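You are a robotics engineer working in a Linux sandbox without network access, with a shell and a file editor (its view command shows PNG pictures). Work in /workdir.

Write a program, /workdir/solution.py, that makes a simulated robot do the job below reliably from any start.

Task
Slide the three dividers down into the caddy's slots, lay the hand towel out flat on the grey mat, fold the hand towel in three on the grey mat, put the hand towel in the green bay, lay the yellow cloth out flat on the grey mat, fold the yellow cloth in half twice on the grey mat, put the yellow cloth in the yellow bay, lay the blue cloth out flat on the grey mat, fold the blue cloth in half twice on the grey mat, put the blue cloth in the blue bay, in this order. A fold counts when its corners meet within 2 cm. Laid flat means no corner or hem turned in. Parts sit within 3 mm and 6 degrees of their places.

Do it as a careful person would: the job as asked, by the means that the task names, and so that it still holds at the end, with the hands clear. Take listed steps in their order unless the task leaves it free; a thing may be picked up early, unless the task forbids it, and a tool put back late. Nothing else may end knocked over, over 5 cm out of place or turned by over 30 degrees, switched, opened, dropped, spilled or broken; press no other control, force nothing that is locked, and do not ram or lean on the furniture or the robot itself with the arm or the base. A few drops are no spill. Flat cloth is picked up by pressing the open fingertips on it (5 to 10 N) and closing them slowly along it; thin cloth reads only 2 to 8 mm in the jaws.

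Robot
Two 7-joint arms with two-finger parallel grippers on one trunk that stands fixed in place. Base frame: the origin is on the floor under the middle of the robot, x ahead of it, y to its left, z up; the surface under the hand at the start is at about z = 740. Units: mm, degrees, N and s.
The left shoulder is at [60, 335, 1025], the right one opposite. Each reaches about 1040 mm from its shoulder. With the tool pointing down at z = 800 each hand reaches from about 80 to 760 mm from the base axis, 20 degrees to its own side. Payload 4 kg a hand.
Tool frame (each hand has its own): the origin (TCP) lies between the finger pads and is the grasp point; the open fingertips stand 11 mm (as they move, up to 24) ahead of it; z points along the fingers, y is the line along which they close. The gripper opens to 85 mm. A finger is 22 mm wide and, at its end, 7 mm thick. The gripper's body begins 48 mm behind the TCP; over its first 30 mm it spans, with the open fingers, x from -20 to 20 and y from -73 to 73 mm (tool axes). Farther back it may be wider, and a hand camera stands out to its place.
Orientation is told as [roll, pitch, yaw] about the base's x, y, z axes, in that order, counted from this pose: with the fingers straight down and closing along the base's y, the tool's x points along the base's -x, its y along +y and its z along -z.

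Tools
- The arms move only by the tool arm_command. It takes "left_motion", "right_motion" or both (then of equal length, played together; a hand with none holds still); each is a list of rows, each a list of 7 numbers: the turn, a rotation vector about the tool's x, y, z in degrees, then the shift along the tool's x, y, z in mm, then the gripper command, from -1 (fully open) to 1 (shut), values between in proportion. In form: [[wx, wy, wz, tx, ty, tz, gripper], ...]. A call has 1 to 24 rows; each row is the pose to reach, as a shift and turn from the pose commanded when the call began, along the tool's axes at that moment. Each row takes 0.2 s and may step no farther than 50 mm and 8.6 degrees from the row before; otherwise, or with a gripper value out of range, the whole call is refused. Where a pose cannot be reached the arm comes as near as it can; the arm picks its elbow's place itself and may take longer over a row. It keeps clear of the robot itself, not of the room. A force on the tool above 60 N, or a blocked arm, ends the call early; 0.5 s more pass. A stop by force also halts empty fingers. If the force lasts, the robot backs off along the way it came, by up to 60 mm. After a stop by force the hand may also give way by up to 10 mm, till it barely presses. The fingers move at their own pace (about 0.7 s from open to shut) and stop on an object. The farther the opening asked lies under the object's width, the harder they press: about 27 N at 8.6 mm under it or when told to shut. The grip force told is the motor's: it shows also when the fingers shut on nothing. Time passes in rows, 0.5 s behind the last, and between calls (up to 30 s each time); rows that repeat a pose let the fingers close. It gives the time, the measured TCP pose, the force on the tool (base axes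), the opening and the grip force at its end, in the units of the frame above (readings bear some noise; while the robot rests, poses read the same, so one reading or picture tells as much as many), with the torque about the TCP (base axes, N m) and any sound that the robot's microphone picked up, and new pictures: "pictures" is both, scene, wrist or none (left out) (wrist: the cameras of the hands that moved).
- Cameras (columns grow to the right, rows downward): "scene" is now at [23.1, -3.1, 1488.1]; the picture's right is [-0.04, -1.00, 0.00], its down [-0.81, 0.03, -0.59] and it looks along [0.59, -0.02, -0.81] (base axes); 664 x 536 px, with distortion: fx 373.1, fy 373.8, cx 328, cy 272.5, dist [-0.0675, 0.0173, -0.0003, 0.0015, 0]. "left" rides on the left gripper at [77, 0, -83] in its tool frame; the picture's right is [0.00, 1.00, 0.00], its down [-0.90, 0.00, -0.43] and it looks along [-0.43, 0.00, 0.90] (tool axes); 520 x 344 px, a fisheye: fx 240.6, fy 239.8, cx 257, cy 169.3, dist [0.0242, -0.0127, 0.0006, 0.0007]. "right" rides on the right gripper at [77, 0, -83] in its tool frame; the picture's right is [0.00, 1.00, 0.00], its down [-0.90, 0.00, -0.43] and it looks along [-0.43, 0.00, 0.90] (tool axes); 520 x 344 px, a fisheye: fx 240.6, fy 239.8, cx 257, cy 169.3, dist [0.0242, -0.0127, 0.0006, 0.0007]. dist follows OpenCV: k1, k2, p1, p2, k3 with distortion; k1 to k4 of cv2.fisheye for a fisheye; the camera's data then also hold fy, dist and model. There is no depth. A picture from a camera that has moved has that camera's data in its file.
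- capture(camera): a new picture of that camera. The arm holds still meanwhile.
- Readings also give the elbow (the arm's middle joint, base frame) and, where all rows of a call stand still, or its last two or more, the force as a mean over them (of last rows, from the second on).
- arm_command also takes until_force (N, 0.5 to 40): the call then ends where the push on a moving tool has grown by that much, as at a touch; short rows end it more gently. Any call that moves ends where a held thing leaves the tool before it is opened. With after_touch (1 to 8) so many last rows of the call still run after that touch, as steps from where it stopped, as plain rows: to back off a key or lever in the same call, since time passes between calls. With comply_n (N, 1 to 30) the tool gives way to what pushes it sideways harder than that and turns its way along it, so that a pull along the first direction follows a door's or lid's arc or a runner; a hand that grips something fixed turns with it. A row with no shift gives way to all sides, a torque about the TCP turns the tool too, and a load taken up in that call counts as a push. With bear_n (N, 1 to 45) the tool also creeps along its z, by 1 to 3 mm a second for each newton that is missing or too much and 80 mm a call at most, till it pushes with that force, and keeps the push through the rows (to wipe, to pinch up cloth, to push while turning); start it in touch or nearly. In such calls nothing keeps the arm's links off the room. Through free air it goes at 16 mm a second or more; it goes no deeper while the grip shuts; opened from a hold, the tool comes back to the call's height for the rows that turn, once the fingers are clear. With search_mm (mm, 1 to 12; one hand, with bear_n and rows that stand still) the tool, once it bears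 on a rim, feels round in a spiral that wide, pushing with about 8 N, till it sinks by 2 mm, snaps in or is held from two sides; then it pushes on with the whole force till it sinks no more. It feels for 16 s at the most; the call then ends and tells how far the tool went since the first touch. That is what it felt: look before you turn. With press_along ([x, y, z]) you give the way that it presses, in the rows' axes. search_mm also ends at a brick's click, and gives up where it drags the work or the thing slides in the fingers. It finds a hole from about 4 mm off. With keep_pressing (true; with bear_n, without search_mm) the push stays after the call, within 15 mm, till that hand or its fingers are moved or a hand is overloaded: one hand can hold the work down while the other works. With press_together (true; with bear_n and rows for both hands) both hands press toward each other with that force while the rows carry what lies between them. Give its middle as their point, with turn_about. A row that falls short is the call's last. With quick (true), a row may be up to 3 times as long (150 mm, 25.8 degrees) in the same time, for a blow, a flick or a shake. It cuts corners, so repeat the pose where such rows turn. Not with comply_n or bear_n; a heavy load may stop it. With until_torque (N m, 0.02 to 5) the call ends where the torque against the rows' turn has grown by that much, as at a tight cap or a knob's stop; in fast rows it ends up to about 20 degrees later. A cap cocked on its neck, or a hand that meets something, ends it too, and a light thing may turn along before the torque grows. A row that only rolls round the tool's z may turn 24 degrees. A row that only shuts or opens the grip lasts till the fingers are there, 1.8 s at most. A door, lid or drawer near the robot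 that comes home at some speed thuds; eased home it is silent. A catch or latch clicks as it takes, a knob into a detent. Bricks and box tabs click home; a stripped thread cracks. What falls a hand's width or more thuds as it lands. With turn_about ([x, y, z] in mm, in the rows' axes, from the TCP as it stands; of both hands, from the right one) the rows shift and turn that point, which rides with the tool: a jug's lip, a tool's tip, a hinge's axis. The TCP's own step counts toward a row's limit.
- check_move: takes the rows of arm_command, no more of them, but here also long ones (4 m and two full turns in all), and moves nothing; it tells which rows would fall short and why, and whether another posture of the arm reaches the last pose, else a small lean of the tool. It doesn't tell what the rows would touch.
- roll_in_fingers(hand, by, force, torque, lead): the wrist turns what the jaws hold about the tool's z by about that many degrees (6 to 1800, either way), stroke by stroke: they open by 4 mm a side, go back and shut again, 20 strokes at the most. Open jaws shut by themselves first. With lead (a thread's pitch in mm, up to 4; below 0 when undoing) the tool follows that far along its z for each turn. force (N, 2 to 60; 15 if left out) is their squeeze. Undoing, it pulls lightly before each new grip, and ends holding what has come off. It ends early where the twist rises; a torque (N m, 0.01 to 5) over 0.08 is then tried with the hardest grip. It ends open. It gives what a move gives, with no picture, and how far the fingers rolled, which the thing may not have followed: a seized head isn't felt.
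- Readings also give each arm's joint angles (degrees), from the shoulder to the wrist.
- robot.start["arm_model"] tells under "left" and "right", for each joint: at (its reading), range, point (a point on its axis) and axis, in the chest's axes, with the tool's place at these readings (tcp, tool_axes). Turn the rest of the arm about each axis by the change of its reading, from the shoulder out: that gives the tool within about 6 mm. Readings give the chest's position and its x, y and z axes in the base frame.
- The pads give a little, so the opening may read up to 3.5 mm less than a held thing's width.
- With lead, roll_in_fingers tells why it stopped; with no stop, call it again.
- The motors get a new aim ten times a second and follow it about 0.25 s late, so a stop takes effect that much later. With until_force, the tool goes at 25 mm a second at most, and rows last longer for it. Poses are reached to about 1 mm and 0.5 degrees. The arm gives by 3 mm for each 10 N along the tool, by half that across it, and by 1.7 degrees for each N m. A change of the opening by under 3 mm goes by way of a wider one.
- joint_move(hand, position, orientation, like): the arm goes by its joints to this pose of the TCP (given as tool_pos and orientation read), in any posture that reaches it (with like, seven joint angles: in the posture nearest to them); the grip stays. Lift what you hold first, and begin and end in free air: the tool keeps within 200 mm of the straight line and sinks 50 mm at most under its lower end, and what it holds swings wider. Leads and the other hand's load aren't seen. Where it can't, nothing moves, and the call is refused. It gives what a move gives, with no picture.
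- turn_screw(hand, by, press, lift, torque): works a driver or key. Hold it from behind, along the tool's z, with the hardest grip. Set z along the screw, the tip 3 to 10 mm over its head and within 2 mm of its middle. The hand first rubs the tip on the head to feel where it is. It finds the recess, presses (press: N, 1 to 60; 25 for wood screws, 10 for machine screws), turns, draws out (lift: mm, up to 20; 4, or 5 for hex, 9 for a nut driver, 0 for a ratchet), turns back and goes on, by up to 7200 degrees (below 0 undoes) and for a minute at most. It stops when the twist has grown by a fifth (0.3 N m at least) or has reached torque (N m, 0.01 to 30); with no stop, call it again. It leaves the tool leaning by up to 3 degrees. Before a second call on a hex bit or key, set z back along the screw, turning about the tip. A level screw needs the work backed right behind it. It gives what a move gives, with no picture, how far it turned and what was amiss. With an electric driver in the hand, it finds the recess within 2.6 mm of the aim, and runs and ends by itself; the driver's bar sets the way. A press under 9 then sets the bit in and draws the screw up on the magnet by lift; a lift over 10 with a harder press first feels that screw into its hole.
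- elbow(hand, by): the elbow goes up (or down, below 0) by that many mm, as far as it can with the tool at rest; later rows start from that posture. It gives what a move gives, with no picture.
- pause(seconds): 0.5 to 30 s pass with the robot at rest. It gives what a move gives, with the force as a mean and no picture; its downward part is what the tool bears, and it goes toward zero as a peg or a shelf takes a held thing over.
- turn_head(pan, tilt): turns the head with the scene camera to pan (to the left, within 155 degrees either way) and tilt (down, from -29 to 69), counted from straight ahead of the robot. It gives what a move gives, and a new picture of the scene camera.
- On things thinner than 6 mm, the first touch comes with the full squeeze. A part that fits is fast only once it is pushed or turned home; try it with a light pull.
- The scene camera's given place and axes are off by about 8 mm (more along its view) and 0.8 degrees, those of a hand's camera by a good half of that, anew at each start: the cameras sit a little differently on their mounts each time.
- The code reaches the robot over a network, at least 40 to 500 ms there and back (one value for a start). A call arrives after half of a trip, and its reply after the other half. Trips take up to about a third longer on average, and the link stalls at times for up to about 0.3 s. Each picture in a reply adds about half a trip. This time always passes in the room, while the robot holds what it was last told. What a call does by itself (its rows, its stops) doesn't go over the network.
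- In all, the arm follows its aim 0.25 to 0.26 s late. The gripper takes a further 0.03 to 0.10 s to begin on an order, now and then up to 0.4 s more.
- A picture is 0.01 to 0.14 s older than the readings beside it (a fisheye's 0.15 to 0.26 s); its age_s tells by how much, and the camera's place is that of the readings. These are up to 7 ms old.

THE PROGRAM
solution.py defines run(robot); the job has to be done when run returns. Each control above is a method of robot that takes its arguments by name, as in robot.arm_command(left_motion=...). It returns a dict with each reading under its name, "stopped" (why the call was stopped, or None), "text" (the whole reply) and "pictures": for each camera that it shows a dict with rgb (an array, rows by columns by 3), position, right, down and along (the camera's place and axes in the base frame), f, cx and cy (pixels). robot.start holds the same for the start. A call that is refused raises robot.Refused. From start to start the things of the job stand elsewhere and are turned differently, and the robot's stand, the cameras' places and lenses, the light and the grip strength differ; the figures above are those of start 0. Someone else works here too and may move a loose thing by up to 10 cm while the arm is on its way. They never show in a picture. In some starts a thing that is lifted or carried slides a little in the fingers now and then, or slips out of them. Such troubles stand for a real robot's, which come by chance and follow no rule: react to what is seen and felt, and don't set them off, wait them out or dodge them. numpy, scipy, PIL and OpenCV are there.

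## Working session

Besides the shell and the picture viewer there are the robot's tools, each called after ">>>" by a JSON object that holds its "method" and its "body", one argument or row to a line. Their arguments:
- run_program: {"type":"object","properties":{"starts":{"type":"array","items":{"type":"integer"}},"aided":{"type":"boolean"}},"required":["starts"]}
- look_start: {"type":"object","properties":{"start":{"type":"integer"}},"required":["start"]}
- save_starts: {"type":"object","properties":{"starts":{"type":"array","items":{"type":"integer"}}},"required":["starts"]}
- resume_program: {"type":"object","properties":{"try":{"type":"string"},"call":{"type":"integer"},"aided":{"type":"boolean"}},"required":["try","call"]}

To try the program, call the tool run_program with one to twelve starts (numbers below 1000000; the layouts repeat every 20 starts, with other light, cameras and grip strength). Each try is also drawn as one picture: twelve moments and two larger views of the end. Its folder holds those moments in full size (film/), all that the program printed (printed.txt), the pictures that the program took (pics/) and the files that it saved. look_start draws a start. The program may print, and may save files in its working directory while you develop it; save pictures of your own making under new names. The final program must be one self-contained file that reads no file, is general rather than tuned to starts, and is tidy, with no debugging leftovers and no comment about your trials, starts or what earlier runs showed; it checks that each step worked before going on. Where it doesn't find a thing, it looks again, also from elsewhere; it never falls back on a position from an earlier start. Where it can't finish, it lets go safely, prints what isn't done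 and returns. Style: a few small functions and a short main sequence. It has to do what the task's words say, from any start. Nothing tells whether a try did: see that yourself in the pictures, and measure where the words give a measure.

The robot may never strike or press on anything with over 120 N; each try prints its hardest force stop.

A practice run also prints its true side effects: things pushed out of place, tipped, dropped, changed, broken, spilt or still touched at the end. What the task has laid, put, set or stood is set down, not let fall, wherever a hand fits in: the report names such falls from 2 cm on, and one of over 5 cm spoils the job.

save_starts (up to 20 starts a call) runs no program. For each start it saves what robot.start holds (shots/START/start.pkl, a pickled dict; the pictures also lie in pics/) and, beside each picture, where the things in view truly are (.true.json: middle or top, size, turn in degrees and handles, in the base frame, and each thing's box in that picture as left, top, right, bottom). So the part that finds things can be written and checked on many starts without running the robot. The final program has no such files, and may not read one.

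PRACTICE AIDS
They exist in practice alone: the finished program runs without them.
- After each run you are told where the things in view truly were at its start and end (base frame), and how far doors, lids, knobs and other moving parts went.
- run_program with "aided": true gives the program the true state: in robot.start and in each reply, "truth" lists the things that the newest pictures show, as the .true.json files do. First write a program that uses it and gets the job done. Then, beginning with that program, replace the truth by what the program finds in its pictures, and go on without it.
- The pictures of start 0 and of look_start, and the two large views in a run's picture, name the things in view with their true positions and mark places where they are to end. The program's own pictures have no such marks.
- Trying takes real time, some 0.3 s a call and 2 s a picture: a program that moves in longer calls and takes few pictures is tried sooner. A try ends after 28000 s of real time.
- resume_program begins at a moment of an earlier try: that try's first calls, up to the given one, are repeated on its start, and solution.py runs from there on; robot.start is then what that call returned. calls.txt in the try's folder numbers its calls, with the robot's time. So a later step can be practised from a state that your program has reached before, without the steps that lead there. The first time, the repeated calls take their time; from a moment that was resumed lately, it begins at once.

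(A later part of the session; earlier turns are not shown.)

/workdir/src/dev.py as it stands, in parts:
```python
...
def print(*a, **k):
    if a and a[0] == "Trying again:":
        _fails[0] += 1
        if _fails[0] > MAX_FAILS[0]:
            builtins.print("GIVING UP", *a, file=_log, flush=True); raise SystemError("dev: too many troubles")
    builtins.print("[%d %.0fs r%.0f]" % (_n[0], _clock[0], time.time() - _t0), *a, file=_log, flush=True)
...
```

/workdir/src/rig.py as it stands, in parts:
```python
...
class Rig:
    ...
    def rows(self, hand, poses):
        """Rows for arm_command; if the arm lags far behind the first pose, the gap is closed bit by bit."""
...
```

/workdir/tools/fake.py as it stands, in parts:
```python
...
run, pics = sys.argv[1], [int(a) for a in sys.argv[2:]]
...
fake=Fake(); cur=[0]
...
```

>>> {"method": "run_program", "body": {
  "starts": [106,111,119,201,202,203,204,205,206,207,208,209]
}}

```text
start 106: the program ran to its end; ended at 756 s after 297 calls; force stops 0; side effects: none; picture: runs/013_start106/film.png
truly, at the start (base frame, mm): divider middle [630.0, 369.0, 759.0], turned -97.0 degrees; divider middle [668.0, 364.0, 759.0], turned -97.0 degrees; divider middle [706.0, 360.0, 759.0], turned -97.0 degrees; hand towel middle [724.0, 56.0, 756.0]; grey mat top [660.0, -40.0, 740.0], turned 90.0 degrees; green bay top [532.0, -165.0, 744.0], turned -90.0 degrees; yellow cloth middle [753.0, -295.0, 760.0]; yellow bay top [366.0, -255.0, 744.0], turned -90.0 degrees; blue cloth middle [697.0, -147.0, 759.0]; blue bay top [366.0, -75.0, 744.0], turned -90.0 degrees; cloth caddy middle [442.0, -165.0, 757.0], turned -90.0 degrees; divider holder middle [668.0, 364.0, 748.0], turned -97.0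 degrees; orange t-shirt middle [396.0, -517.0, 766.0]; shirt basket middle [520.0, -525.0, 765.0], turned -90.0 degrees; orange t-shirt middle [635.0, -509.0, 770.0]
truly, at the end (base frame, mm): divider middle [630.0, 369.0, 759.0], turned -97.0 degrees; divider middle [668.0, 364.0, 759.0], turned -97.0 degrees; divider middle [706.0, 360.0, 759.0], turned -97.0 degrees; hand towel middle [444.0, 245.0, 749.0]; grey mat top [660.0, -40.0, 740.0], turned 90.0 degrees; green bay top [532.0, -165.0, 744.0], turned -90.0 degrees; yellow cloth middle [753.0, -295.0, 760.0]; yellow bay top [366.0, -255.0, 744.0], turned -90.0 degrees; blue cloth middle [697.0, -147.0, 759.0]; blue bay top [366.0, -75.0, 744.0], turned -90.0 degrees; divider holder middle [668.0, 364.0, 748.0], turned -97.0 degrees; orange t-shirt middle [396.0, -517.0, 766.0]; shirt basket middle [520.0, -525.0, 765.0], turned -90.0 degrees; cloth caddy middle [442.0, -165.0, 757.0], turned -90.0 degrees; orange t-shirt middle [635.0, -509.0, 770.0]; control knob middle [541.0, 687.0, 752.0], turned -90.0 degrees

start 111: the program ran to its end; ended at 666 s after 237 calls; force stops 0; side effects: none; picture: runs/013_start111/film.png
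truly, at the start (base frame, mm): divider middle [639.0, 325.0, 759.0], turned -103.0 degrees; divider middle [676.0, 317.0, 759.0], turned -103.0 degrees; divider middle [713.0, 308.0, 759.0], turned -103.0 degrees; hand towel middle [724.0, 56.0, 756.0]; grey mat top [660.0, -40.0, 740.0], turned 90.0 degrees; green bay top [531.0, -165.0, 744.0], turned -90.0 degrees; yellow cloth middle [752.0, -295.0, 760.0]; yellow bay top [366.0, -255.0, 744.0], turned -90.0 degrees; blue cloth middle [697.0, -147.0, 759.0]; blue bay top [366.0, -75.0, 744.0], turned -90.0 degrees; cloth caddy middle [442.0, -165.0, 757.0], turned -90.0 degrees; divider holder middle [676.0, 317.0, 748.0], turned -103.0 degrees; orange t-shirt middle [396.0, -517.0, 766.0]; shirt basket middle [520.0, -525.0, 765.0], turned -90.0 degrees; orange t-shirt middle [635.0, -509.0, 770.0]
truly, at the end (base frame, mm): divider middle [639.0, 325.0, 759.0], turned -103.0 degrees; divider middle [676.0, 317.0, 759.0], turned -103.0 degrees; divider middle [713.0, 308.0, 759.0], turned -103.0 degrees; hand towel middle [724.0, 56.0, 756.0]; grey mat top [660.0, -40.0, 740.0], turned 90.0 degrees; green bay top [531.0, -165.0, 744.0], turned -90.0 degrees; yellow cloth middle [398.0, 364.0, 747.0]; yellow bay top [366.0, -255.0, 744.0], turned -90.0 degrees; blue cloth middle [697.0, -147.0, 759.0]; blue bay top [366.0, -75.0, 744.0], turned -90.0 degrees; orange t-shirt middle [396.0, -517.0, 766.0]; shirt basket middle [520.0, -525.0, 765.0], turned -90.0 degrees; cloth caddy middle [442.0, -165.0, 757.0], turned -90.0 degrees; orange t-shirt middle [635.0, -509.0, 770.0]; divider holder middle [676.0, 317.0, 748.0], turned -103.0 degrees; control knob middle [541.0, 687.0, 752.0], turned -90.0 degrees

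start 119: the program ran to its end; ended at 643 s after 226 calls; force stops 0; side effects: none; picture: runs/013_start119/film.png
truly, at the start (base frame, mm): divider middle [628.0, 388.0, 759.0], turned -114.0 degrees; divider middle [662.0, 373.0, 759.0], turned -114.0 degrees; divider middle [697.0, 357.0, 759.0], turned -114.0 degrees; hand towel middle [724.0, 56.0, 756.0]; grey mat top [660.0, -40.0, 740.0], turned 90.0 degrees; green bay top [532.0, -165.0, 744.0], turned -90.0 degrees; yellow cloth middle [753.0, -295.0, 760.0]; yellow bay top [366.0, -255.0, 744.0], turned -90.0 degrees; blue cloth middle [697.0, -147.0, 759.0]; blue bay top [366.0, -75.0, 744.0], turned -90.0 degrees; cloth caddy middle [442.0, -165.0, 757.0], turned -90.0 degrees; divider holder middle [662.0, 373.0, 748.0], turned -114.0 degrees; orange t-shirt middle [396.0, -517.0, 766.0]; shirt basket middle [520.0, -525.0, 765.0], turned -90.0 degrees; orange t-shirt middle [635.0, -509.0, 770.0]
truly, at the end (base frame, mm): divider middle [628.0, 388.0, 759.0], turned -114.0 degrees; divider middle [662.0, 373.0, 759.0], turned -114.0 degrees; divider middle [697.0, 357.0, 759.0], turned -114.0 degrees; hand towel middle [724.0, 56.0, 756.0]; grey mat top [660.0, -40.0, 740.0], turned 90.0 degrees; green bay top [532.0, -165.0, 744.0], turned -90.0 degrees; yellow cloth middle [754.0, -298.0, 759.0]; yellow bay top [366.0, -255.0, 744.0], turned -90.0 degrees; blue cloth middle [383.0, 168.0, 745.0]; blue bay top [366.0, -75.0, 744.0], turned -90.0 degrees; orange t-shirt middle [396.0, -517.0, 766.0]; shirt basket middle [520.0, -525.0, 765.0], turned -90.0 degrees; cloth caddy middle [442.0, -165.0, 757.0], turned -90.0 degrees; orange t-shirt middle [635.0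, -509.0, 770.0]; divider holder middle [662.0, 373.0, 748.0], turned -114.0 degrees

start 201: the program ran to its end; ended at 651 s after 211 calls; force stops 0; side effects: none; picture: runs/013_start201/film.png
truly, at the start (base frame, mm): divider middle [627.0, 328.0, 759.0], turned -86.0 degrees; divider middle [665.0, 331.0, 759.0], turned -86.0 degrees; divider middle [703.0, 334.0, 759.0], turned -86.0 degrees; hand towel middle [724.0, 56.0, 756.0]; grey mat top [660.0, -40.0, 740.0], turned 90.0 degrees; green bay top [532.0, -165.0, 744.0], turned -90.0 degrees; yellow cloth middle [753.0, -295.0, 760.0]; yellow bay top [366.0, -255.0, 744.0], turned -90.0 degrees; blue cloth middle [697.0, -147.0, 759.0]; blue bay top [366.0, -75.0, 744.0], turned -90.0 degrees; cloth caddy middle [442.0, -165.0, 757.0], turned -90.0 degrees; orange t-shirt middle [396.0, -517.0, 766.0]; shirt basket middle [520.0, -525.0, 765.0], turned -90.0 degrees; orange t-shirt middle [635.0, -509.0, 770.0]; divider holder middle [665.0, 331.0, 748.0], turned -86.0 degrees
truly, at the end (base frame, mm): divider middle [627.0, 328.0, 759.0], turned -86.0 degrees; divider middle [665.0, 331.0, 759.0], turned -86.0 degrees; divider middle [703.0, 334.0, 759.0], turned -86.0 degrees; hand towel middle [444.0, 256.0, 745.0]; grey mat top [660.0, -40.0, 740.0], turned 90.0 degrees; green bay top [532.0, -165.0, 744.0], turned -90.0 degrees; yellow cloth middle [753.0, -295.0, 760.0]; yellow bay top [366.0, -255.0, 744.0], turned -90.0 degrees; blue cloth middle [697.0, -147.0, 759.0]; blue bay top [366.0, -75.0, 744.0], turned -90.0 degrees; orange t-shirt middle [396.0, -517.0, 766.0]; shirt basket middle [520.0, -525.0, 765.0], turned -90.0 degrees; cloth caddy middle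 [442.0, -165.0, 757.0], turned -90.0 degrees; orange t-shirt middle [635.0, -509.0, 770.0]; divider holder middle [665.0, 331.0, 748.0], turned -86.0 degrees

start 202: the program ran to its end; ended at 646 s after 233 calls; force stops 0; side effects: none; picture: runs/013_start202/film.png
truly, at the start (base frame, mm): divider middle [631.0, 372.0, 759.0], turned -91.0 degrees; divider middle [669.0, 372.0, 759.0], turned -91.0 degrees; divider middle [707.0, 371.0, 759.0], turned -91.0 degrees; hand towel middle [724.0, 56.0, 756.0]; grey mat top [660.0, -40.0, 740.0], turned 90.0 degrees; green bay top [531.0, -165.0, 744.0], turned -90.0 degrees; yellow cloth middle [752.0, -295.0, 760.0]; yellow bay top [366.0, -255.0, 744.0], turned -90.0 degrees; blue cloth middle [697.0, -147.0, 759.0]; blue bay top [366.0, -75.0, 744.0], turned -90.0 degrees; cloth caddy middle [442.0, -165.0, 757.0], turned -90.0 degrees; divider holder middle [669.0, 372.0, 748.0], turned -91.0 degrees; orange t-shirt middle [635.0, -509.0, 770.0]; orange t-shirt middle [396.0, -517.0, 766.0]; shirt basket middle [520.0, -525.0, 765.0], turned -90.0 degrees
truly, at the end (base frame, mm): divider middle [631.0, 372.0, 759.0], turned -91.0 degrees; divider middle [669.0, 372.0, 759.0], turned -91.0 degrees; divider middle [707.0, 371.0, 759.0], turned -91.0 degrees; hand towel middle [724.0, 56.0, 756.0]; grey mat top [660.0, -40.0, 740.0], turned 90.0 degrees; green bay top [531.0, -165.0, 744.0], turned -90.0 degrees; yellow cloth middle [417.0, 82.0, 760.0]; yellow bay top [366.0, -255.0, 744.0], turned -90.0 degrees; blue cloth middle [697.0, -147.0, 759.0]; blue bay top [366.0, -75.0, 744.0], turned -90.0 degrees; orange t-shirt middle [396.0, -517.0, 766.0]; cloth caddy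 middle [442.0, -165.0, 757.0], turned -90.0 degrees; shirt basket middle [520.0, -525.0, 765.0], turned -90.0 degrees; orange t-shirt middle [635.0, -509.0, 770.0]; divider holder middle [669.0, 372.0, 748.0], turned -91.0 degrees

start 203: the program ran to its end; ended at 689 s after 251 calls; force stops 1, the hardest at 60 N; side effects: none; picture: runs/013_start203/film.png
truly, at the start (base frame, mm): divider middle [582.0, 263.0, 759.0], turned -87.0 degrees; divider middle [620.0, 264.0, 759.0], turned -87.0 degrees; divider middle [658.0, 266.0, 759.0], turned -87.0 degrees; hand towel middle [674.0, 6.0, 756.0]; grey mat top [610.0, -90.0, 740.0], turned 90.0 degrees; green bay top [482.0, -215.0, 744.0], turned -90.0 degrees; yellow cloth middle [703.0, -345.0, 760.0]; yellow bay top [316.0, -305.0, 744.0], turned -90.0 degrees; blue cloth middle [647.0, -197.0, 759.0]; blue bay top [316.0, -125.0, 744.0], turned -90.0 degrees; cloth caddy middle [392.0, -215.0, 757.0], turned -90.0 degrees; divider holder middle [620.0, 264.0, 748.0], turned -87.0 degrees; orange t-shirt middle [585.0, -559.0, 770.0]
truly, at the end (base frame, mm): divider middle [582.0, 263.0, 759.0], turned -87.0 degrees; divider middle [620.0, 264.0, 759.0], turned -87.0 degrees; divider middle [658.0, 266.0, 759.0], turned -87.0 degrees; hand towel middle [674.0, 6.0, 756.0]; grey mat top [610.0, -90.0, 740.0], turned 90.0 degrees; green bay top [482.0, -215.0, 744.0], turned -90.0 degrees; yellow cloth middle [703.0, -345.0, 760.0]; yellow bay top [316.0, -305.0, 744.0], turned -90.0 degrees; blue cloth middle [421.0, 149.0, 744.0]; blue bay top [316.0, -125.0, 744.0], turned -90.0 degrees; orange t-shirt middle [346.0, -567.0, 766.0]; cloth caddy middle [392.0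, -215.0, 757.0], turned -90.0 degrees; shirt basket middle [470.0, -575.0, 765.0], turned -90.0 degrees; orange t-shirt middle [585.0, -559.0, 770.0]; divider holder middle [620.0, 264.0, 748.0], turned -87.0 degrees

start 204: the program ran to its end; ended at 768 s after 300 calls; force stops 0; side effects: none; picture: runs/013_start204/film.png
truly, at the start (base frame, mm): divider middle [628.0, 346.0, 759.0], turned -113.0 degrees; divider middle [663.0, 332.0, 759.0], turned -113.0 degrees; divider middle [698.0, 317.0, 759.0], turned -113.0 degrees; hand towel middle [724.0, 56.0, 756.0]; grey mat top [660.0, -40.0, 740.0], turned 90.0 degrees; green bay top [531.0, -165.0, 744.0], turned -90.0 degrees; yellow cloth middle [752.0, -295.0, 760.0]; yellow bay top [366.0, -255.0, 744.0], turned -90.0 degrees; blue cloth middle [697.0, -147.0, 759.0]; blue bay top [366.0, -75.0, 744.0], turned -90.0 degrees; cloth caddy middle [442.0, -165.0, 757.0], turned -90.0 degrees; divider holder middle [663.0, 332.0, 748.0], turned -113.0 degrees; orange t-shirt middle [635.0, -509.0, 770.0]; orange t-shirt middle [396.0, -517.0, 766.0]; shirt basket middle [520.0, -525.0, 765.0], turned -90.0 degrees
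truly, at the end (base frame, mm): divider middle [628.0, 346.0, 759.0], turned -113.0 degrees; divider middle [663.0, 332.0, 759.0], turned -113.0 degrees; divider middle [698.0, 317.0, 759.0], turned -113.0 degrees; hand towel middle [452.0, 267.0, 754.0]; grey mat top [660.0, -40.0, 740.0], turned 90.0 degrees; green bay top [531.0, -165.0, 744.0], turned -90.0 degrees; yellow cloth middle [752.0, -295.0, 760.0]; yellow bay top [366.0, -255.0, 744.0], turned -90.0 degrees; blue cloth middle [697.0, -147.0, 759.0]; blue bay top [366.0, -75.0, 744.0], turned -90.0 degrees; divider holder middle [663.0, 332.0, 748.0], turned -113.0 degrees; orange t-shirt middle [396.0, -517.0, 766.0]; shirt basket middle [520.0, -525.0, 765.0], turned -90.0 degrees; cloth caddy middle [442.0, -165.0, 757.0], turned -90.0 degrees; orange t-shirt middle [635.0, -509.0, 770.0]; control knob middle [541.0, 687.0, 752.0], turned -90.0 degrees

start 205: the program ran to its end; ended at 666 s after 234 calls; force stops 0; side effects: none; picture: runs/013_start205/film.png
truly, at the start (base frame, mm): divider middle [627.0, 351.0, 759.0], turned -90.0 degrees; divider middle [665.0, 351.0, 759.0], turned -90.0 degrees; divider middle [703.0, 351.0, 759.0], turned -90.0 degrees; hand towel middle [724.0, 56.0, 756.0]; grey mat top [660.0, -40.0, 740.0], turned 90.0 degrees; green bay top [532.0, -165.0, 744.0], turned -90.0 degrees; yellow cloth middle [753.0, -295.0, 760.0]; yellow bay top [366.0, -255.0, 744.0], turned -90.0 degrees; blue cloth middle [697.0, -147.0, 759.0]; blue bay top [366.0, -75.0, 744.0], turned -90.0 degrees; control knob middle [541.0, 687.0, 752.0], turned -90.0 degrees; control knob middle [541.0, 743.0, 752.0], turned -90.0 degrees; fuse middle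 [595.0, 678.0, 753.0], turned -90.0 degrees; cloth caddy middle [442.0, -165.0, 757.0], turned -90.0 degrees; relay middle [607.0, 743.0, 761.0], turned -75.0 degrees; fuse middle [637.0, 678.0, 753.0], turned -90.0 degrees
truly, at the end (base frame, mm): divider middle [627.0, 351.0, 759.0], turned -90.0 degrees; divider middle [665.0, 351.0, 759.0], turned -90.0 degrees; divider middle [703.0, 351.0, 759.0], turned -90.0 degrees; hand towel middle [724.0, 56.0, 756.0]; grey mat top [660.0, -40.0, 740.0], turned 90.0 degrees; green bay top [530.0, -162.0, 744.0], turned -90.0 degrees; yellow cloth middle [897.0, 407.0, 753.0]; yellow bay top [365.0, -252.0, 744.0], turned -90.0 degrees; blue cloth middle [697.0, -147.0, 759.0]; blue bay top [365.0, -72.0, 744.0], turned -90.0 degrees; divider holder middle [665.0, 351.0, 748.0], turned -90.0 degrees; orange t-shirt middle [396.0, -517.0, 766.0]; fuse middle [679.0, 678.0, 753.0], turned -90.0 degrees; shirt basket middle [520.0, -525.0, 765.0], turned -90.0 degrees; fuse middle [637.0, 678.0, 753.0], turned -90.0 degrees; fuse middle [595.0, 678.0, 753.0], turned -90.0 degrees

start 206: the program ran to its end; ended at 652 s after 232 calls; force stops 0; side effects: none; picture: runs/013_start206/film.png
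truly, at the start (base frame, mm): divider middle [630.0, 369.0, 759.0], turned -97.0 degrees; divider middle [668.0, 364.0, 759.0], turned -97.0 degrees; divider middle [706.0, 360.0, 759.0], turned -97.0 degrees; hand towel middle [724.0, 56.0, 756.0]; grey mat top [660.0, -40.0, 740.0], turned 90.0 degrees; green bay top [532.0, -165.0, 744.0], turned -90.0 degrees; yellow cloth middle [753.0, -295.0, 760.0]; yellow bay top [366.0, -255.0, 744.0], turned -90.0 degrees; blue cloth middle [697.0, -147.0, 759.0]; blue bay top [366.0, -75.0, 744.0], turned -90.0 degrees; cloth caddy middle [442.0, -165.0, 757.0], turned -90.0 degrees; control knob middle [541.0, 687.0, 752.0], turned -90.0 degrees; control knob middle [541.0, 743.0, 752.0], turned -90.0 degrees; fuse middle [595.0, 678.0, 753.0], turned -90.0 degrees; relay middle [607.0, 743.0, 761.0], turned -75.0 degrees; fuse middle [637.0, 678.0, 753.0], turned -90.0 degrees
truly, at the end (base frame, mm): divider middle [630.0, 369.0, 759.0], turned -97.0 degrees; divider middle [668.0, 364.0, 759.0], turned -97.0 degrees; divider middle [706.0, 360.0, 759.0], turned -97.0 degrees; hand towel middle [724.0, 56.0, 756.0]; grey mat top [660.0, -40.0, 740.0], turned 90.0 degrees; green bay top [532.0, -165.0, 744.0], turned -90.0 degrees; yellow cloth middle [753.0, -295.0, 760.0]; yellow bay top [366.0, -255.0, 744.0], turned -90.0 degrees; blue cloth middle [455.0, 388.0, 752.0]; blue bay top [366.0, -75.0, 744.0], turned -90.0 degrees; orange t-shirt middle [396.0, -517.0, 766.0]; divider holder middle [668.0, 364.0, 748.0], turned -97.0 degrees; shirt basket middle [520.0, -525.0, 765.0], turned -90.0 degrees; cloth caddy middle [442.0, -165.0, 757.0], turned -90.0 degrees; orange t-shirt middle [635.0, -509.0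, 770.0]; control knob middle [541.0, 687.0, 752.0], turned -90.0 degrees

start 207: the program ran to its end; ended at 685 s after 259 calls; force stops 0; side effects: none; picture: runs/013_start207/film.png
truly, at the start (base frame, mm): divider middle [628.0, 360.0, 759.0], turned -100.0 degrees; divider middle [665.0, 354.0, 759.0], turned -100.0 degrees; divider middle [703.0, 347.0, 759.0], turned -100.0 degrees; hand towel middle [724.0, 56.0, 756.0]; grey mat top [660.0, -40.0, 740.0], turned 90.0 degrees; green bay top [532.0, -165.0, 744.0], turned -90.0 degrees; yellow cloth middle [753.0, -295.0, 760.0]; yellow bay top [366.0, -255.0, 744.0], turned -90.0 degrees; blue cloth middle [697.0, -147.0, 759.0]; blue bay top [366.0, -75.0, 744.0], turned -90.0 degrees; cloth caddy middle [442.0, -165.0, 757.0], turned -90.0 degrees; divider holder middle [665.0, 354.0, 748.0], turned -100.0 degrees
truly, at the end (base frame, mm): divider middle [628.0, 360.0, 759.0], turned -100.0 degrees; divider middle [665.0, 354.0, 759.0], turned -100.0 degrees; divider middle [703.0, 347.0, 759.0], turned -100.0 degrees; hand towel middle [455.0, 336.0, 748.0]; grey mat top [660.0, -40.0, 740.0], turned 90.0 degrees; green bay top [532.0, -165.0, 744.0], turned -90.0 degrees; yellow cloth middle [753.0, -295.0, 760.0]; yellow bay top [366.0, -255.0, 744.0], turned -90.0 degrees; blue cloth middle [697.0, -147.0, 759.0]; blue bay top [366.0, -75.0, 744.0], turned -90.0 degrees; orange t-shirt middle [396.0, -517.0, 766.0]; shirt basket middle [520.0, -525.0, 765.0], turned -90.0 degrees; cloth caddy middle [442.0, -165.0, 757.0], turned -90.0 degrees; divider holder middle [665.0, 354.0, 748.0], turned -100.0 degrees; orange t-shirt middle [635.0, -509.0, 770.0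]

start 208: the program ran to its end; ended at 721 s after 230 calls; force stops 0; side effects: none; picture: runs/013_start208/film.png
truly, at the start (base frame, mm): divider middle [637.0, 307.0, 759.0], turned -78.0 degrees; divider middle [674.0, 315.0, 759.0], turned -78.0 degrees; divider middle [711.0, 323.0, 759.0], turned -78.0 degrees; hand towel middle [724.0, 56.0, 756.0]; grey mat top [660.0, -40.0, 740.0], turned 90.0 degrees; green bay top [531.0, -165.0, 744.0], turned -90.0 degrees; yellow cloth middle [752.0, -295.0, 760.0]; yellow bay top [366.0, -255.0, 744.0], turned -90.0 degrees; blue cloth middle [697.0, -147.0, 759.0]; blue bay top [366.0, -75.0, 744.0], turned -90.0 degrees; cloth caddy middle [442.0, -165.0, 757.0], turned -90.0 degrees; orange t-shirt middle [635.0, -509.0, 770.0]; shirt basket middle [520.0, -525.0, 765.0], turned -90.0 degrees; orange t-shirt middle [396.0, -517.0, 766.0]; divider holder middle [674.0, 315.0, 748.0], turned -78.0 degrees
truly, at the end (base frame, mm): divider middle [637.0, 307.0, 759.0], turned -78.0 degrees; divider middle [674.0, 315.0, 759.0], turned -78.0 degrees; divider middle [711.0, 323.0, 759.0], turned -78.0 degrees; hand towel middle [724.0, 56.0, 756.0]; grey mat top [660.0, -40.0, 740.0], turned 90.0 degrees; green bay top [531.0, -165.0, 744.0], turned -90.0 degrees; yellow cloth middle [408.0, 214.0, 742.0]; yellow bay top [366.0, -255.0, 744.0], turned -90.0 degrees; blue cloth middle [697.0, -147.0, 759.0]; blue bay top [366.0, -75.0, 744.0], turned -90.0 degrees; orange t-shirt middle [396.0, -517.0, 766.0]; shirt basket middle [520.0, -525.0, 765.0], turned -90.0 degrees; cloth caddy middle [442.0, -165.0, 757.0], turned -90.0 degrees; orange t-shirt middle [635.0, -509.0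, 770.0]; divider holder middle [674.0, 315.0, 748.0], turned -78.0 degrees

start 209: the program ran to its end; ended at 668 s after 269 calls; force stops 0; side effects: none; picture: runs/013_start209/film.png
truly, at the start (base frame, mm): divider middle [640.0, 382.0, 759.0], turned -96.0 degrees; divider middle [678.0, 378.0, 759.0], turned -96.0 degrees; divider middle [715.0, 374.0, 759.0], turned -96.0 degrees; hand towel middle [724.0, 56.0, 756.0]; grey mat top [660.0, -40.0, 740.0], turned 90.0 degrees; green bay top [531.0, -165.0, 744.0], turned -90.0 degrees; yellow cloth middle [752.0, -295.0, 760.0]; yellow bay top [366.0, -255.0, 744.0], turned -90.0 degrees; blue cloth middle [697.0, -147.0, 759.0]; blue bay top [366.0, -75.0, 744.0], turned -90.0 degrees; cloth caddy middle [442.0, -165.0, 757.0], turned -90.0 degrees; control knob middle [541.0, 687.0, 752.0], turned -90.0 degrees; orange t-shirt middle [396.0, -517.0, 766.0]; control knob middle [541.0, 743.0, 752.0], turned -90.0 degrees; orange t-shirt middle [635.0, -509.0, 770.0]; shirt basket middle [520.0, -525.0, 765.0], turned -90.0 degrees
truly, at the end (base frame, mm): divider middle [640.0, 382.0, 759.0], turned -96.0 degrees; divider middle [678.0, 378.0, 759.0], turned -96.0 degrees; divider middle [715.0, 374.0, 759.0], turned -96.0 degrees; hand towel middle [724.0, 56.0, 756.0]; grey mat top [660.0, -40.0, 740.0], turned 90.0 degrees; green bay top [531.0, -165.0, 744.0], turned -90.0 degrees; yellow cloth middle [752.0, -295.0, 760.0]; yellow bay top [366.0, -255.0, 744.0], turned -90.0 degrees; blue cloth middle [456.0, 335.0, 752.0]; blue bay top [366.0, -75.0, 744.0], turned -90.0 degrees; orange t-shirt middle [396.0, -517.0, 766.0]; divider holder middle [678.0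, 378.0, 748.0], turned -96.0 degrees; shirt basket middle [520.0, -525.0, 765.0], turned -90.0 degrees; cloth caddy middle [442.0, -165.0, 757.0], turned -90.0 degrees; orange t-shirt middle [635.0, -509.0, 770.0]; control knob middle [541.0, 687.0, 752.0], turned -90.0 degrees
```

```bash
cd /workdir
cat > tools/om.py <<'EOF'
import sys, cv2, numpy as np, glob
# usage: om.py run scale starts... -> rows of o/*.png per start
run, sc = sys.argv[1], float(sys.argv[2]); rows=[]
cols=int(1800/(540*sc))
for s in sys.argv[3:]:
    s,_,rng=s.partition(':'); lo,hi=map(int,rng.split('-')) if rng else (0,99999)
    ims=[cv2.resize(cv2.resize(cv2.imread(f),(540,540)),None,fx=sc,fy=sc,interpolation=cv2.INTER_AREA) for f in sorted(glob.glob('/workdir/runs/%s_start%s/o/*.png'%(run,s))) if lo<=int(f.split('/')[-1][:4])<=hi]
    for i in range(0,len(ims),cols): part=ims[i:i+cols]; rows.append(np.hstack(part+[part[0]*0]*(cols-len(part))))
cv2.imwrite('/workdir/view/m.png',np.vstack(rows))
EOF
python3 tools/om.py 013 0.42 106 201 204 207
cat > tools/pinchstat.py <<'EOF'
import sys,glob,re,collections
S=collections.defaultdict(list)
for f in sorted(glob.glob('/workdir/runs/%s_*/log.txt'%sys.argv[1])):
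    for l in open(f):
        if 'PINCH' in l:
            l=l.replace('np.float64','')
            st=eval(re.search(r'\{.*\}',l).group(0)); w,g=map(float,l.split('lifted')[1].split()); t=float(re.search(r' t ([\d.]+)',l).group(1))
            S[(st['kind'],st['inset'],st['opening'],st['force'])].append('%.1f'%w if w>1 else 'X'+f.split('start')[1][:3]+':'+l[1:].split()[0])
for k in sorted(S): print(k,len(S[k]),' '.join(S[k]))
EOF
python3 tools/pinchstat.py 013; grep -h -E "Error|STOP" runs/013_*/log.txt | cut -c1-120 | grep -v "held thing"; tail -qn1 runs/013_*/log.txt | cut -c1-22
```

```text
('along', 32, 48, 6) 11 4.4 X106:206 2.4 2.6 6.3 2.3 3.2 X206:74 2.2 8.6 2.8
('along', 32, 48, 10) 15 14.1 3.3 X111:226 2.3 2.4 2.6 X203:68 3.0 3.8 X206:94 6.8 3.0 7.6 1.5 2.0
('along', 32, 70, 10) 1 6.9
('bis', 11, 44, 6) 12 3.9 X119:75 1.4 2.5 X202:191 X203:139 9.8 3.1 X206:202 2.5 X209:52 X209:225
('bis', 11, 44, 10) 18 X111:86 3.1 2.4 X203:121 2.2 1.2 2.2 2.0 1.8 4.0 5.3 2.4 X208:53 2.5 1.9 1.5 X209:113 X209:188
('bis', 11, 70, 6) 1 9.0
('bis', 19, 62, 6) 22 9.9 2.7 2.1 2.0 1.8 1.1 1.9 7.3 4.0 3.3 7.2 6.8 6.9 2.0 2.2 3.6 3.5 4.4 2.9 X209:151 X209:169 X209:205
('bis', 19, 62, 10) 20 4.3 5.6 3.0 1.9 2.1 6.1 7.0 13.7 2.1 1.8 2.4 1.8 6.8 2.1 2.9 2.2 1.9 2.2 2.3 2.2
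('bis', 19, 70, 6) 1 8.1
('bis', 19, 70, 10) 2 10.2 8.2
('bis', 35, 56, 6) 19 3.8 6.5 2.1 7.8 8.0 6.4 7.8 1.4 2.7 2.4 6.8 6.2 X205:164 2.0 3.4 6.1 3.3 X209:133 2.3
('bis', 35, 56, 10) 7 6.1 6.2 4.7 3.0 3.0 X208:123 3.4
('bis', 35, 70, 6) 1 8.0
('bis', 35, 70, 10) 1 7.2
('side', 17, 50, 6) 20 2.5 6.7 4.4 2.7 2.0 1.7 1.5 1.7 X119:167 1.7 2.5 6.4 7.9 5.9 4.0 2.8 X205:145 X205:145 5.1 1.4
('side', 17, 50, 10) 11 4.3 2.0 13.6 1.7 1.5 2.9 2.1 7.6 5.9 6.0 6.4
('side', 17, 70, 10) 3 9.4 6.4 7.9
('side', 25, 70, 10) 1 7.0
('side', 32, 48, 6) 10 6.7 5.1 6.0 6.1 1.9 3.0 4.1 3.4 3.4 2.7
('side', 32, 48, 10) 25 3.8 3.8 4.3 1.7 2.3 6.7 4.8 8.3 9.1 4.5 4.7 4.3 2.4 2.7 3.4 2.8 3.8 4.2 6.2 4.0 4.0 2.7 3.0 2.5 2.3
('side', 32, 70, 6) 1 14.1
('side', 32, 70, 10) 1 9.1
('side', 32, 85, 6) 1 8.1
('side', 32, 85, 10) 3 6.6 8.1 14.3
[81 243s r626] STOP stopped in row 3 (right hand): the arm was blocked (hand on the other arm); the commanded pose is no
[88 257s r647] STOP stopped in row 5 (right hand): the arm was blocked (hand on the other arm); the commanded pose is no
[193 554s r1334] STOP stopped in row 6 (right hand): the arm was blocked (hand on the other arm); the commanded pose is 
[123 328s r759] STOP stopped in row 5 (left hand): the force on the tool passed its limit at 60 N (the readings are from
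[141 372s r824] STOP stopped in row 6 (right hand): the arm was blocked (hand on the other arm); the commanded pose is n
[171 447s r964] STOP stopped in row 6 (right hand): the arm was blocked (hand on the other arm); the commanded pose is n
[207 525s r1083] STOP stopped in row 6 (right hand): the arm was blocked (hand on the other arm); the commanded pose is 
[297 756s r1939] SEEN 
[237 665s r1579] SEEN 
[226 642s r1379] SEEN 
[211 650s r1756] SEEN 
[233 646s r1501] SEEN 
[251 689s r1478] SEEN 
[300 768s r1968] SEEN 
[234 665s r1606] SEEN 
[232 652s r1551] SEEN 
[259 685s r1923] SEEN 
[230 721s r1617] SEEN 
[269 668s r1387] SEEN 
```

View /workdir/view/m.png

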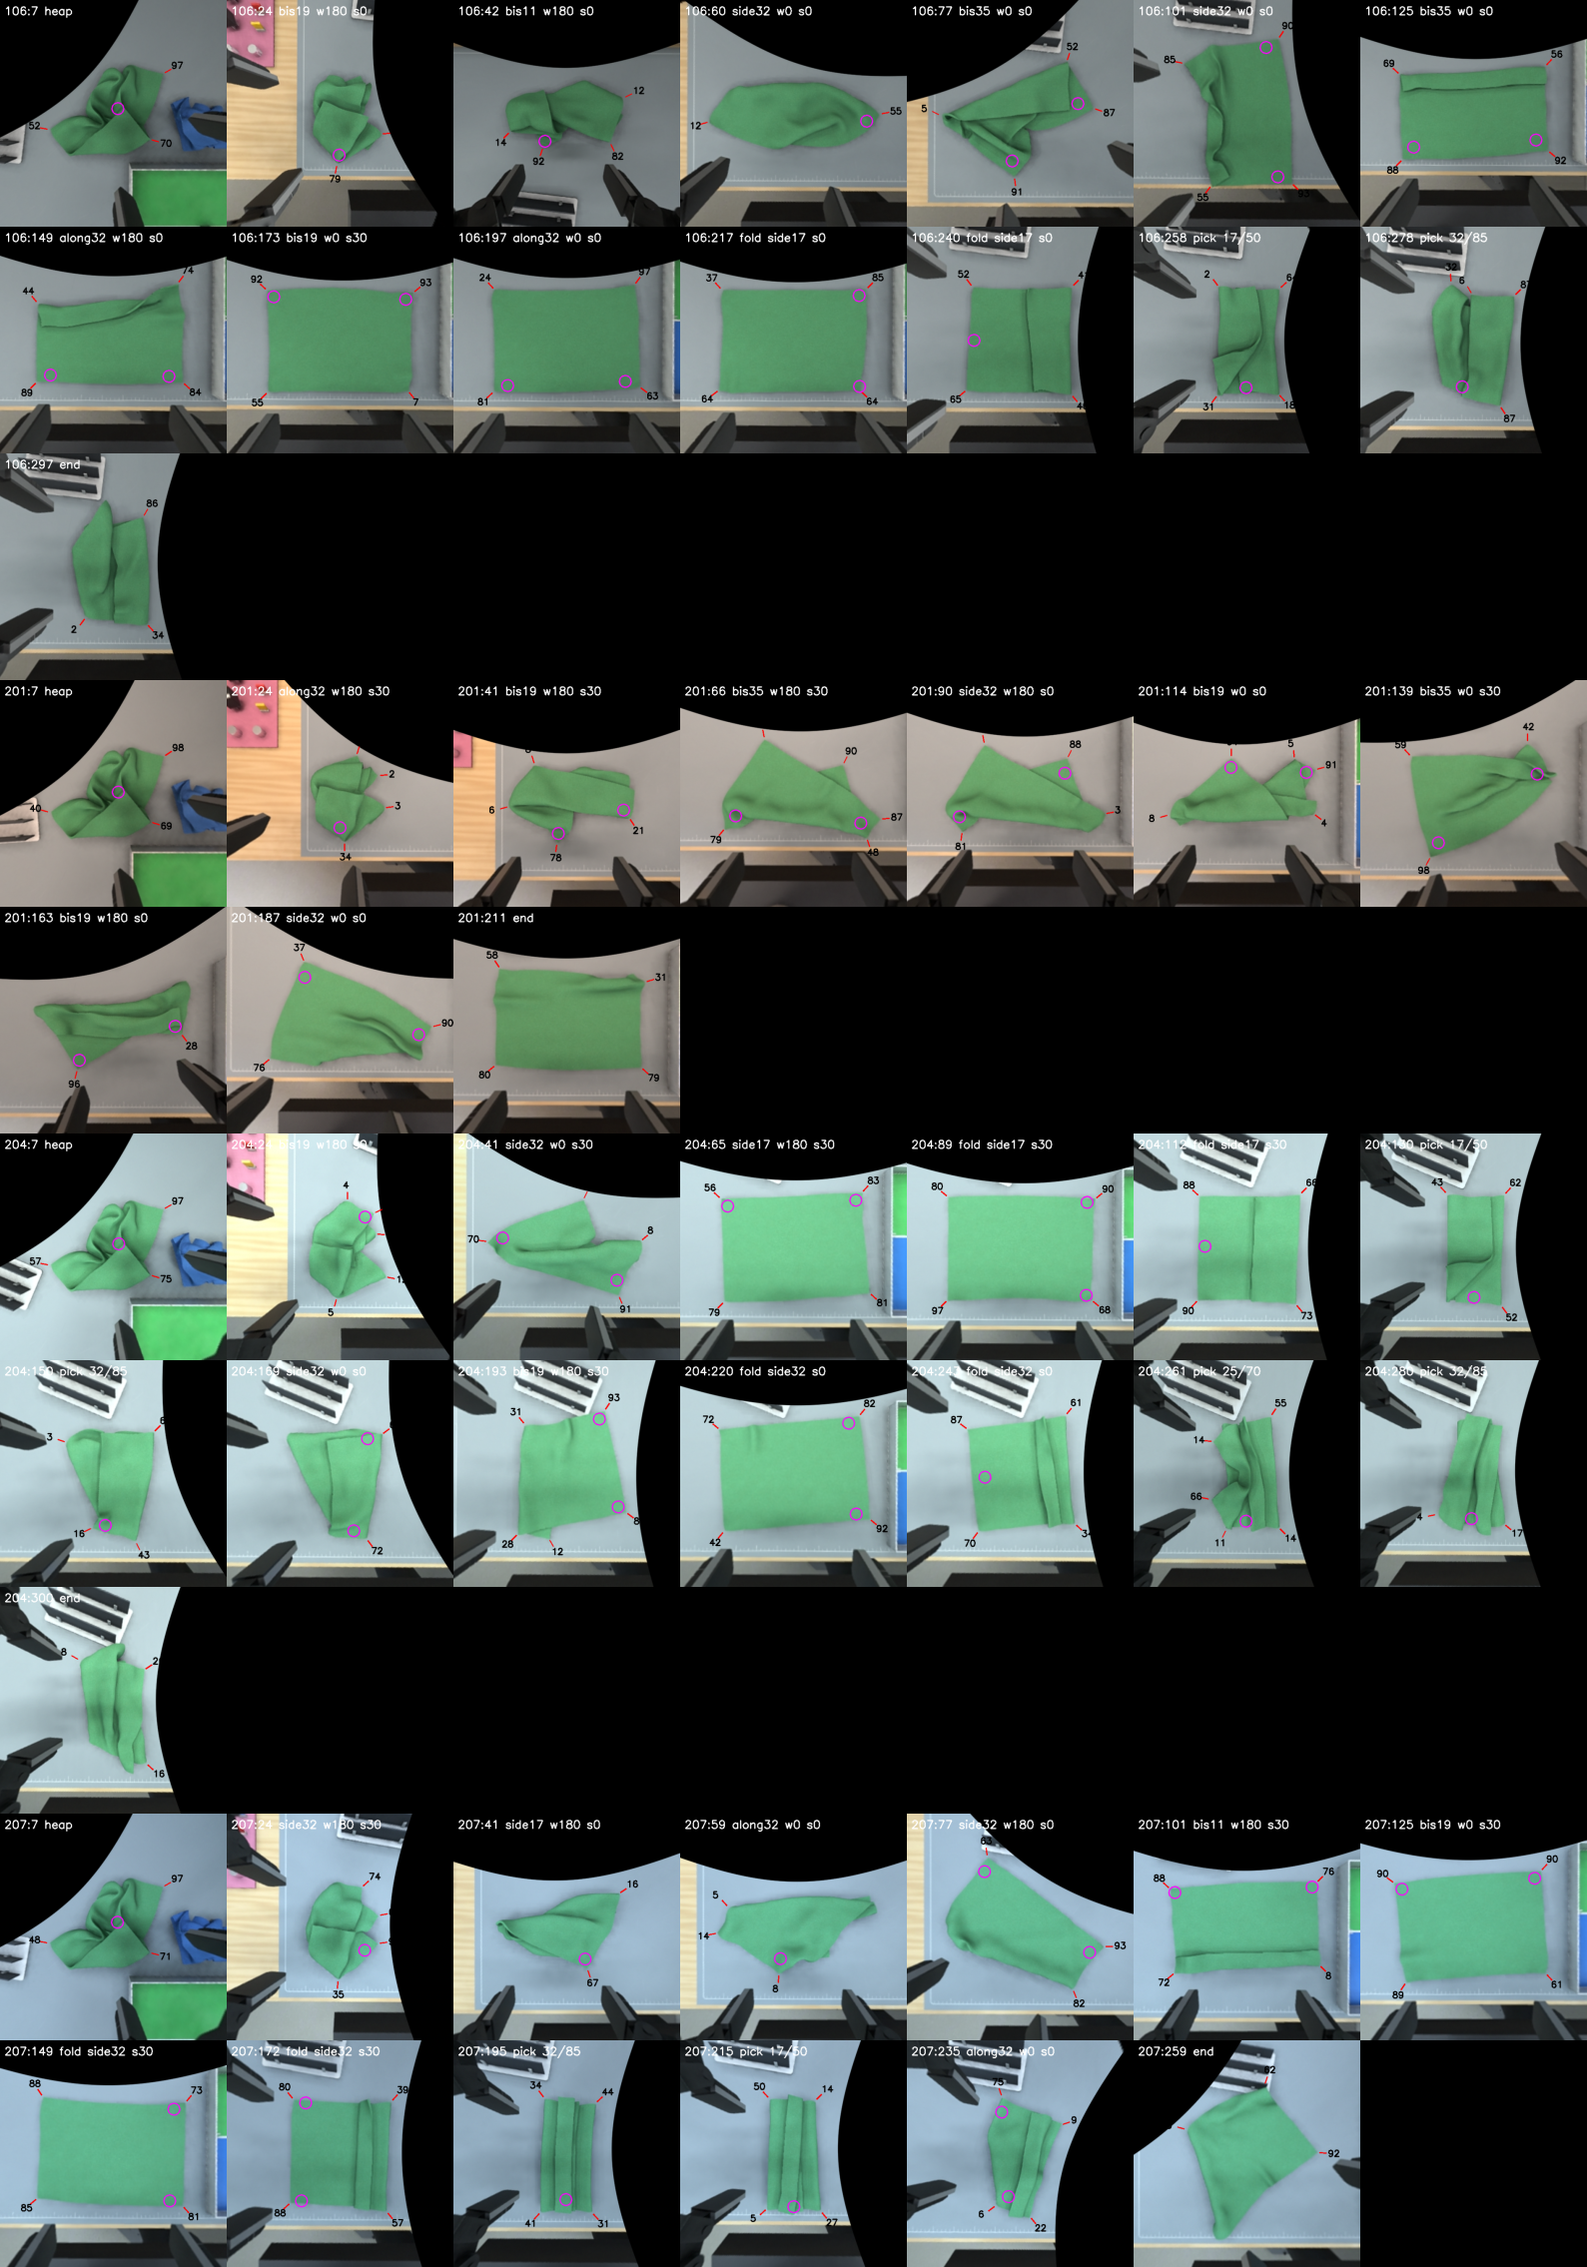

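```bash
cd /workdir && python3 tools/om.py 013 0.36 111 202 205 208; cp view/m.png view/a.png; python3 tools/om.py 013 0.36 119 203 206 209
```

```text
(no output)
```

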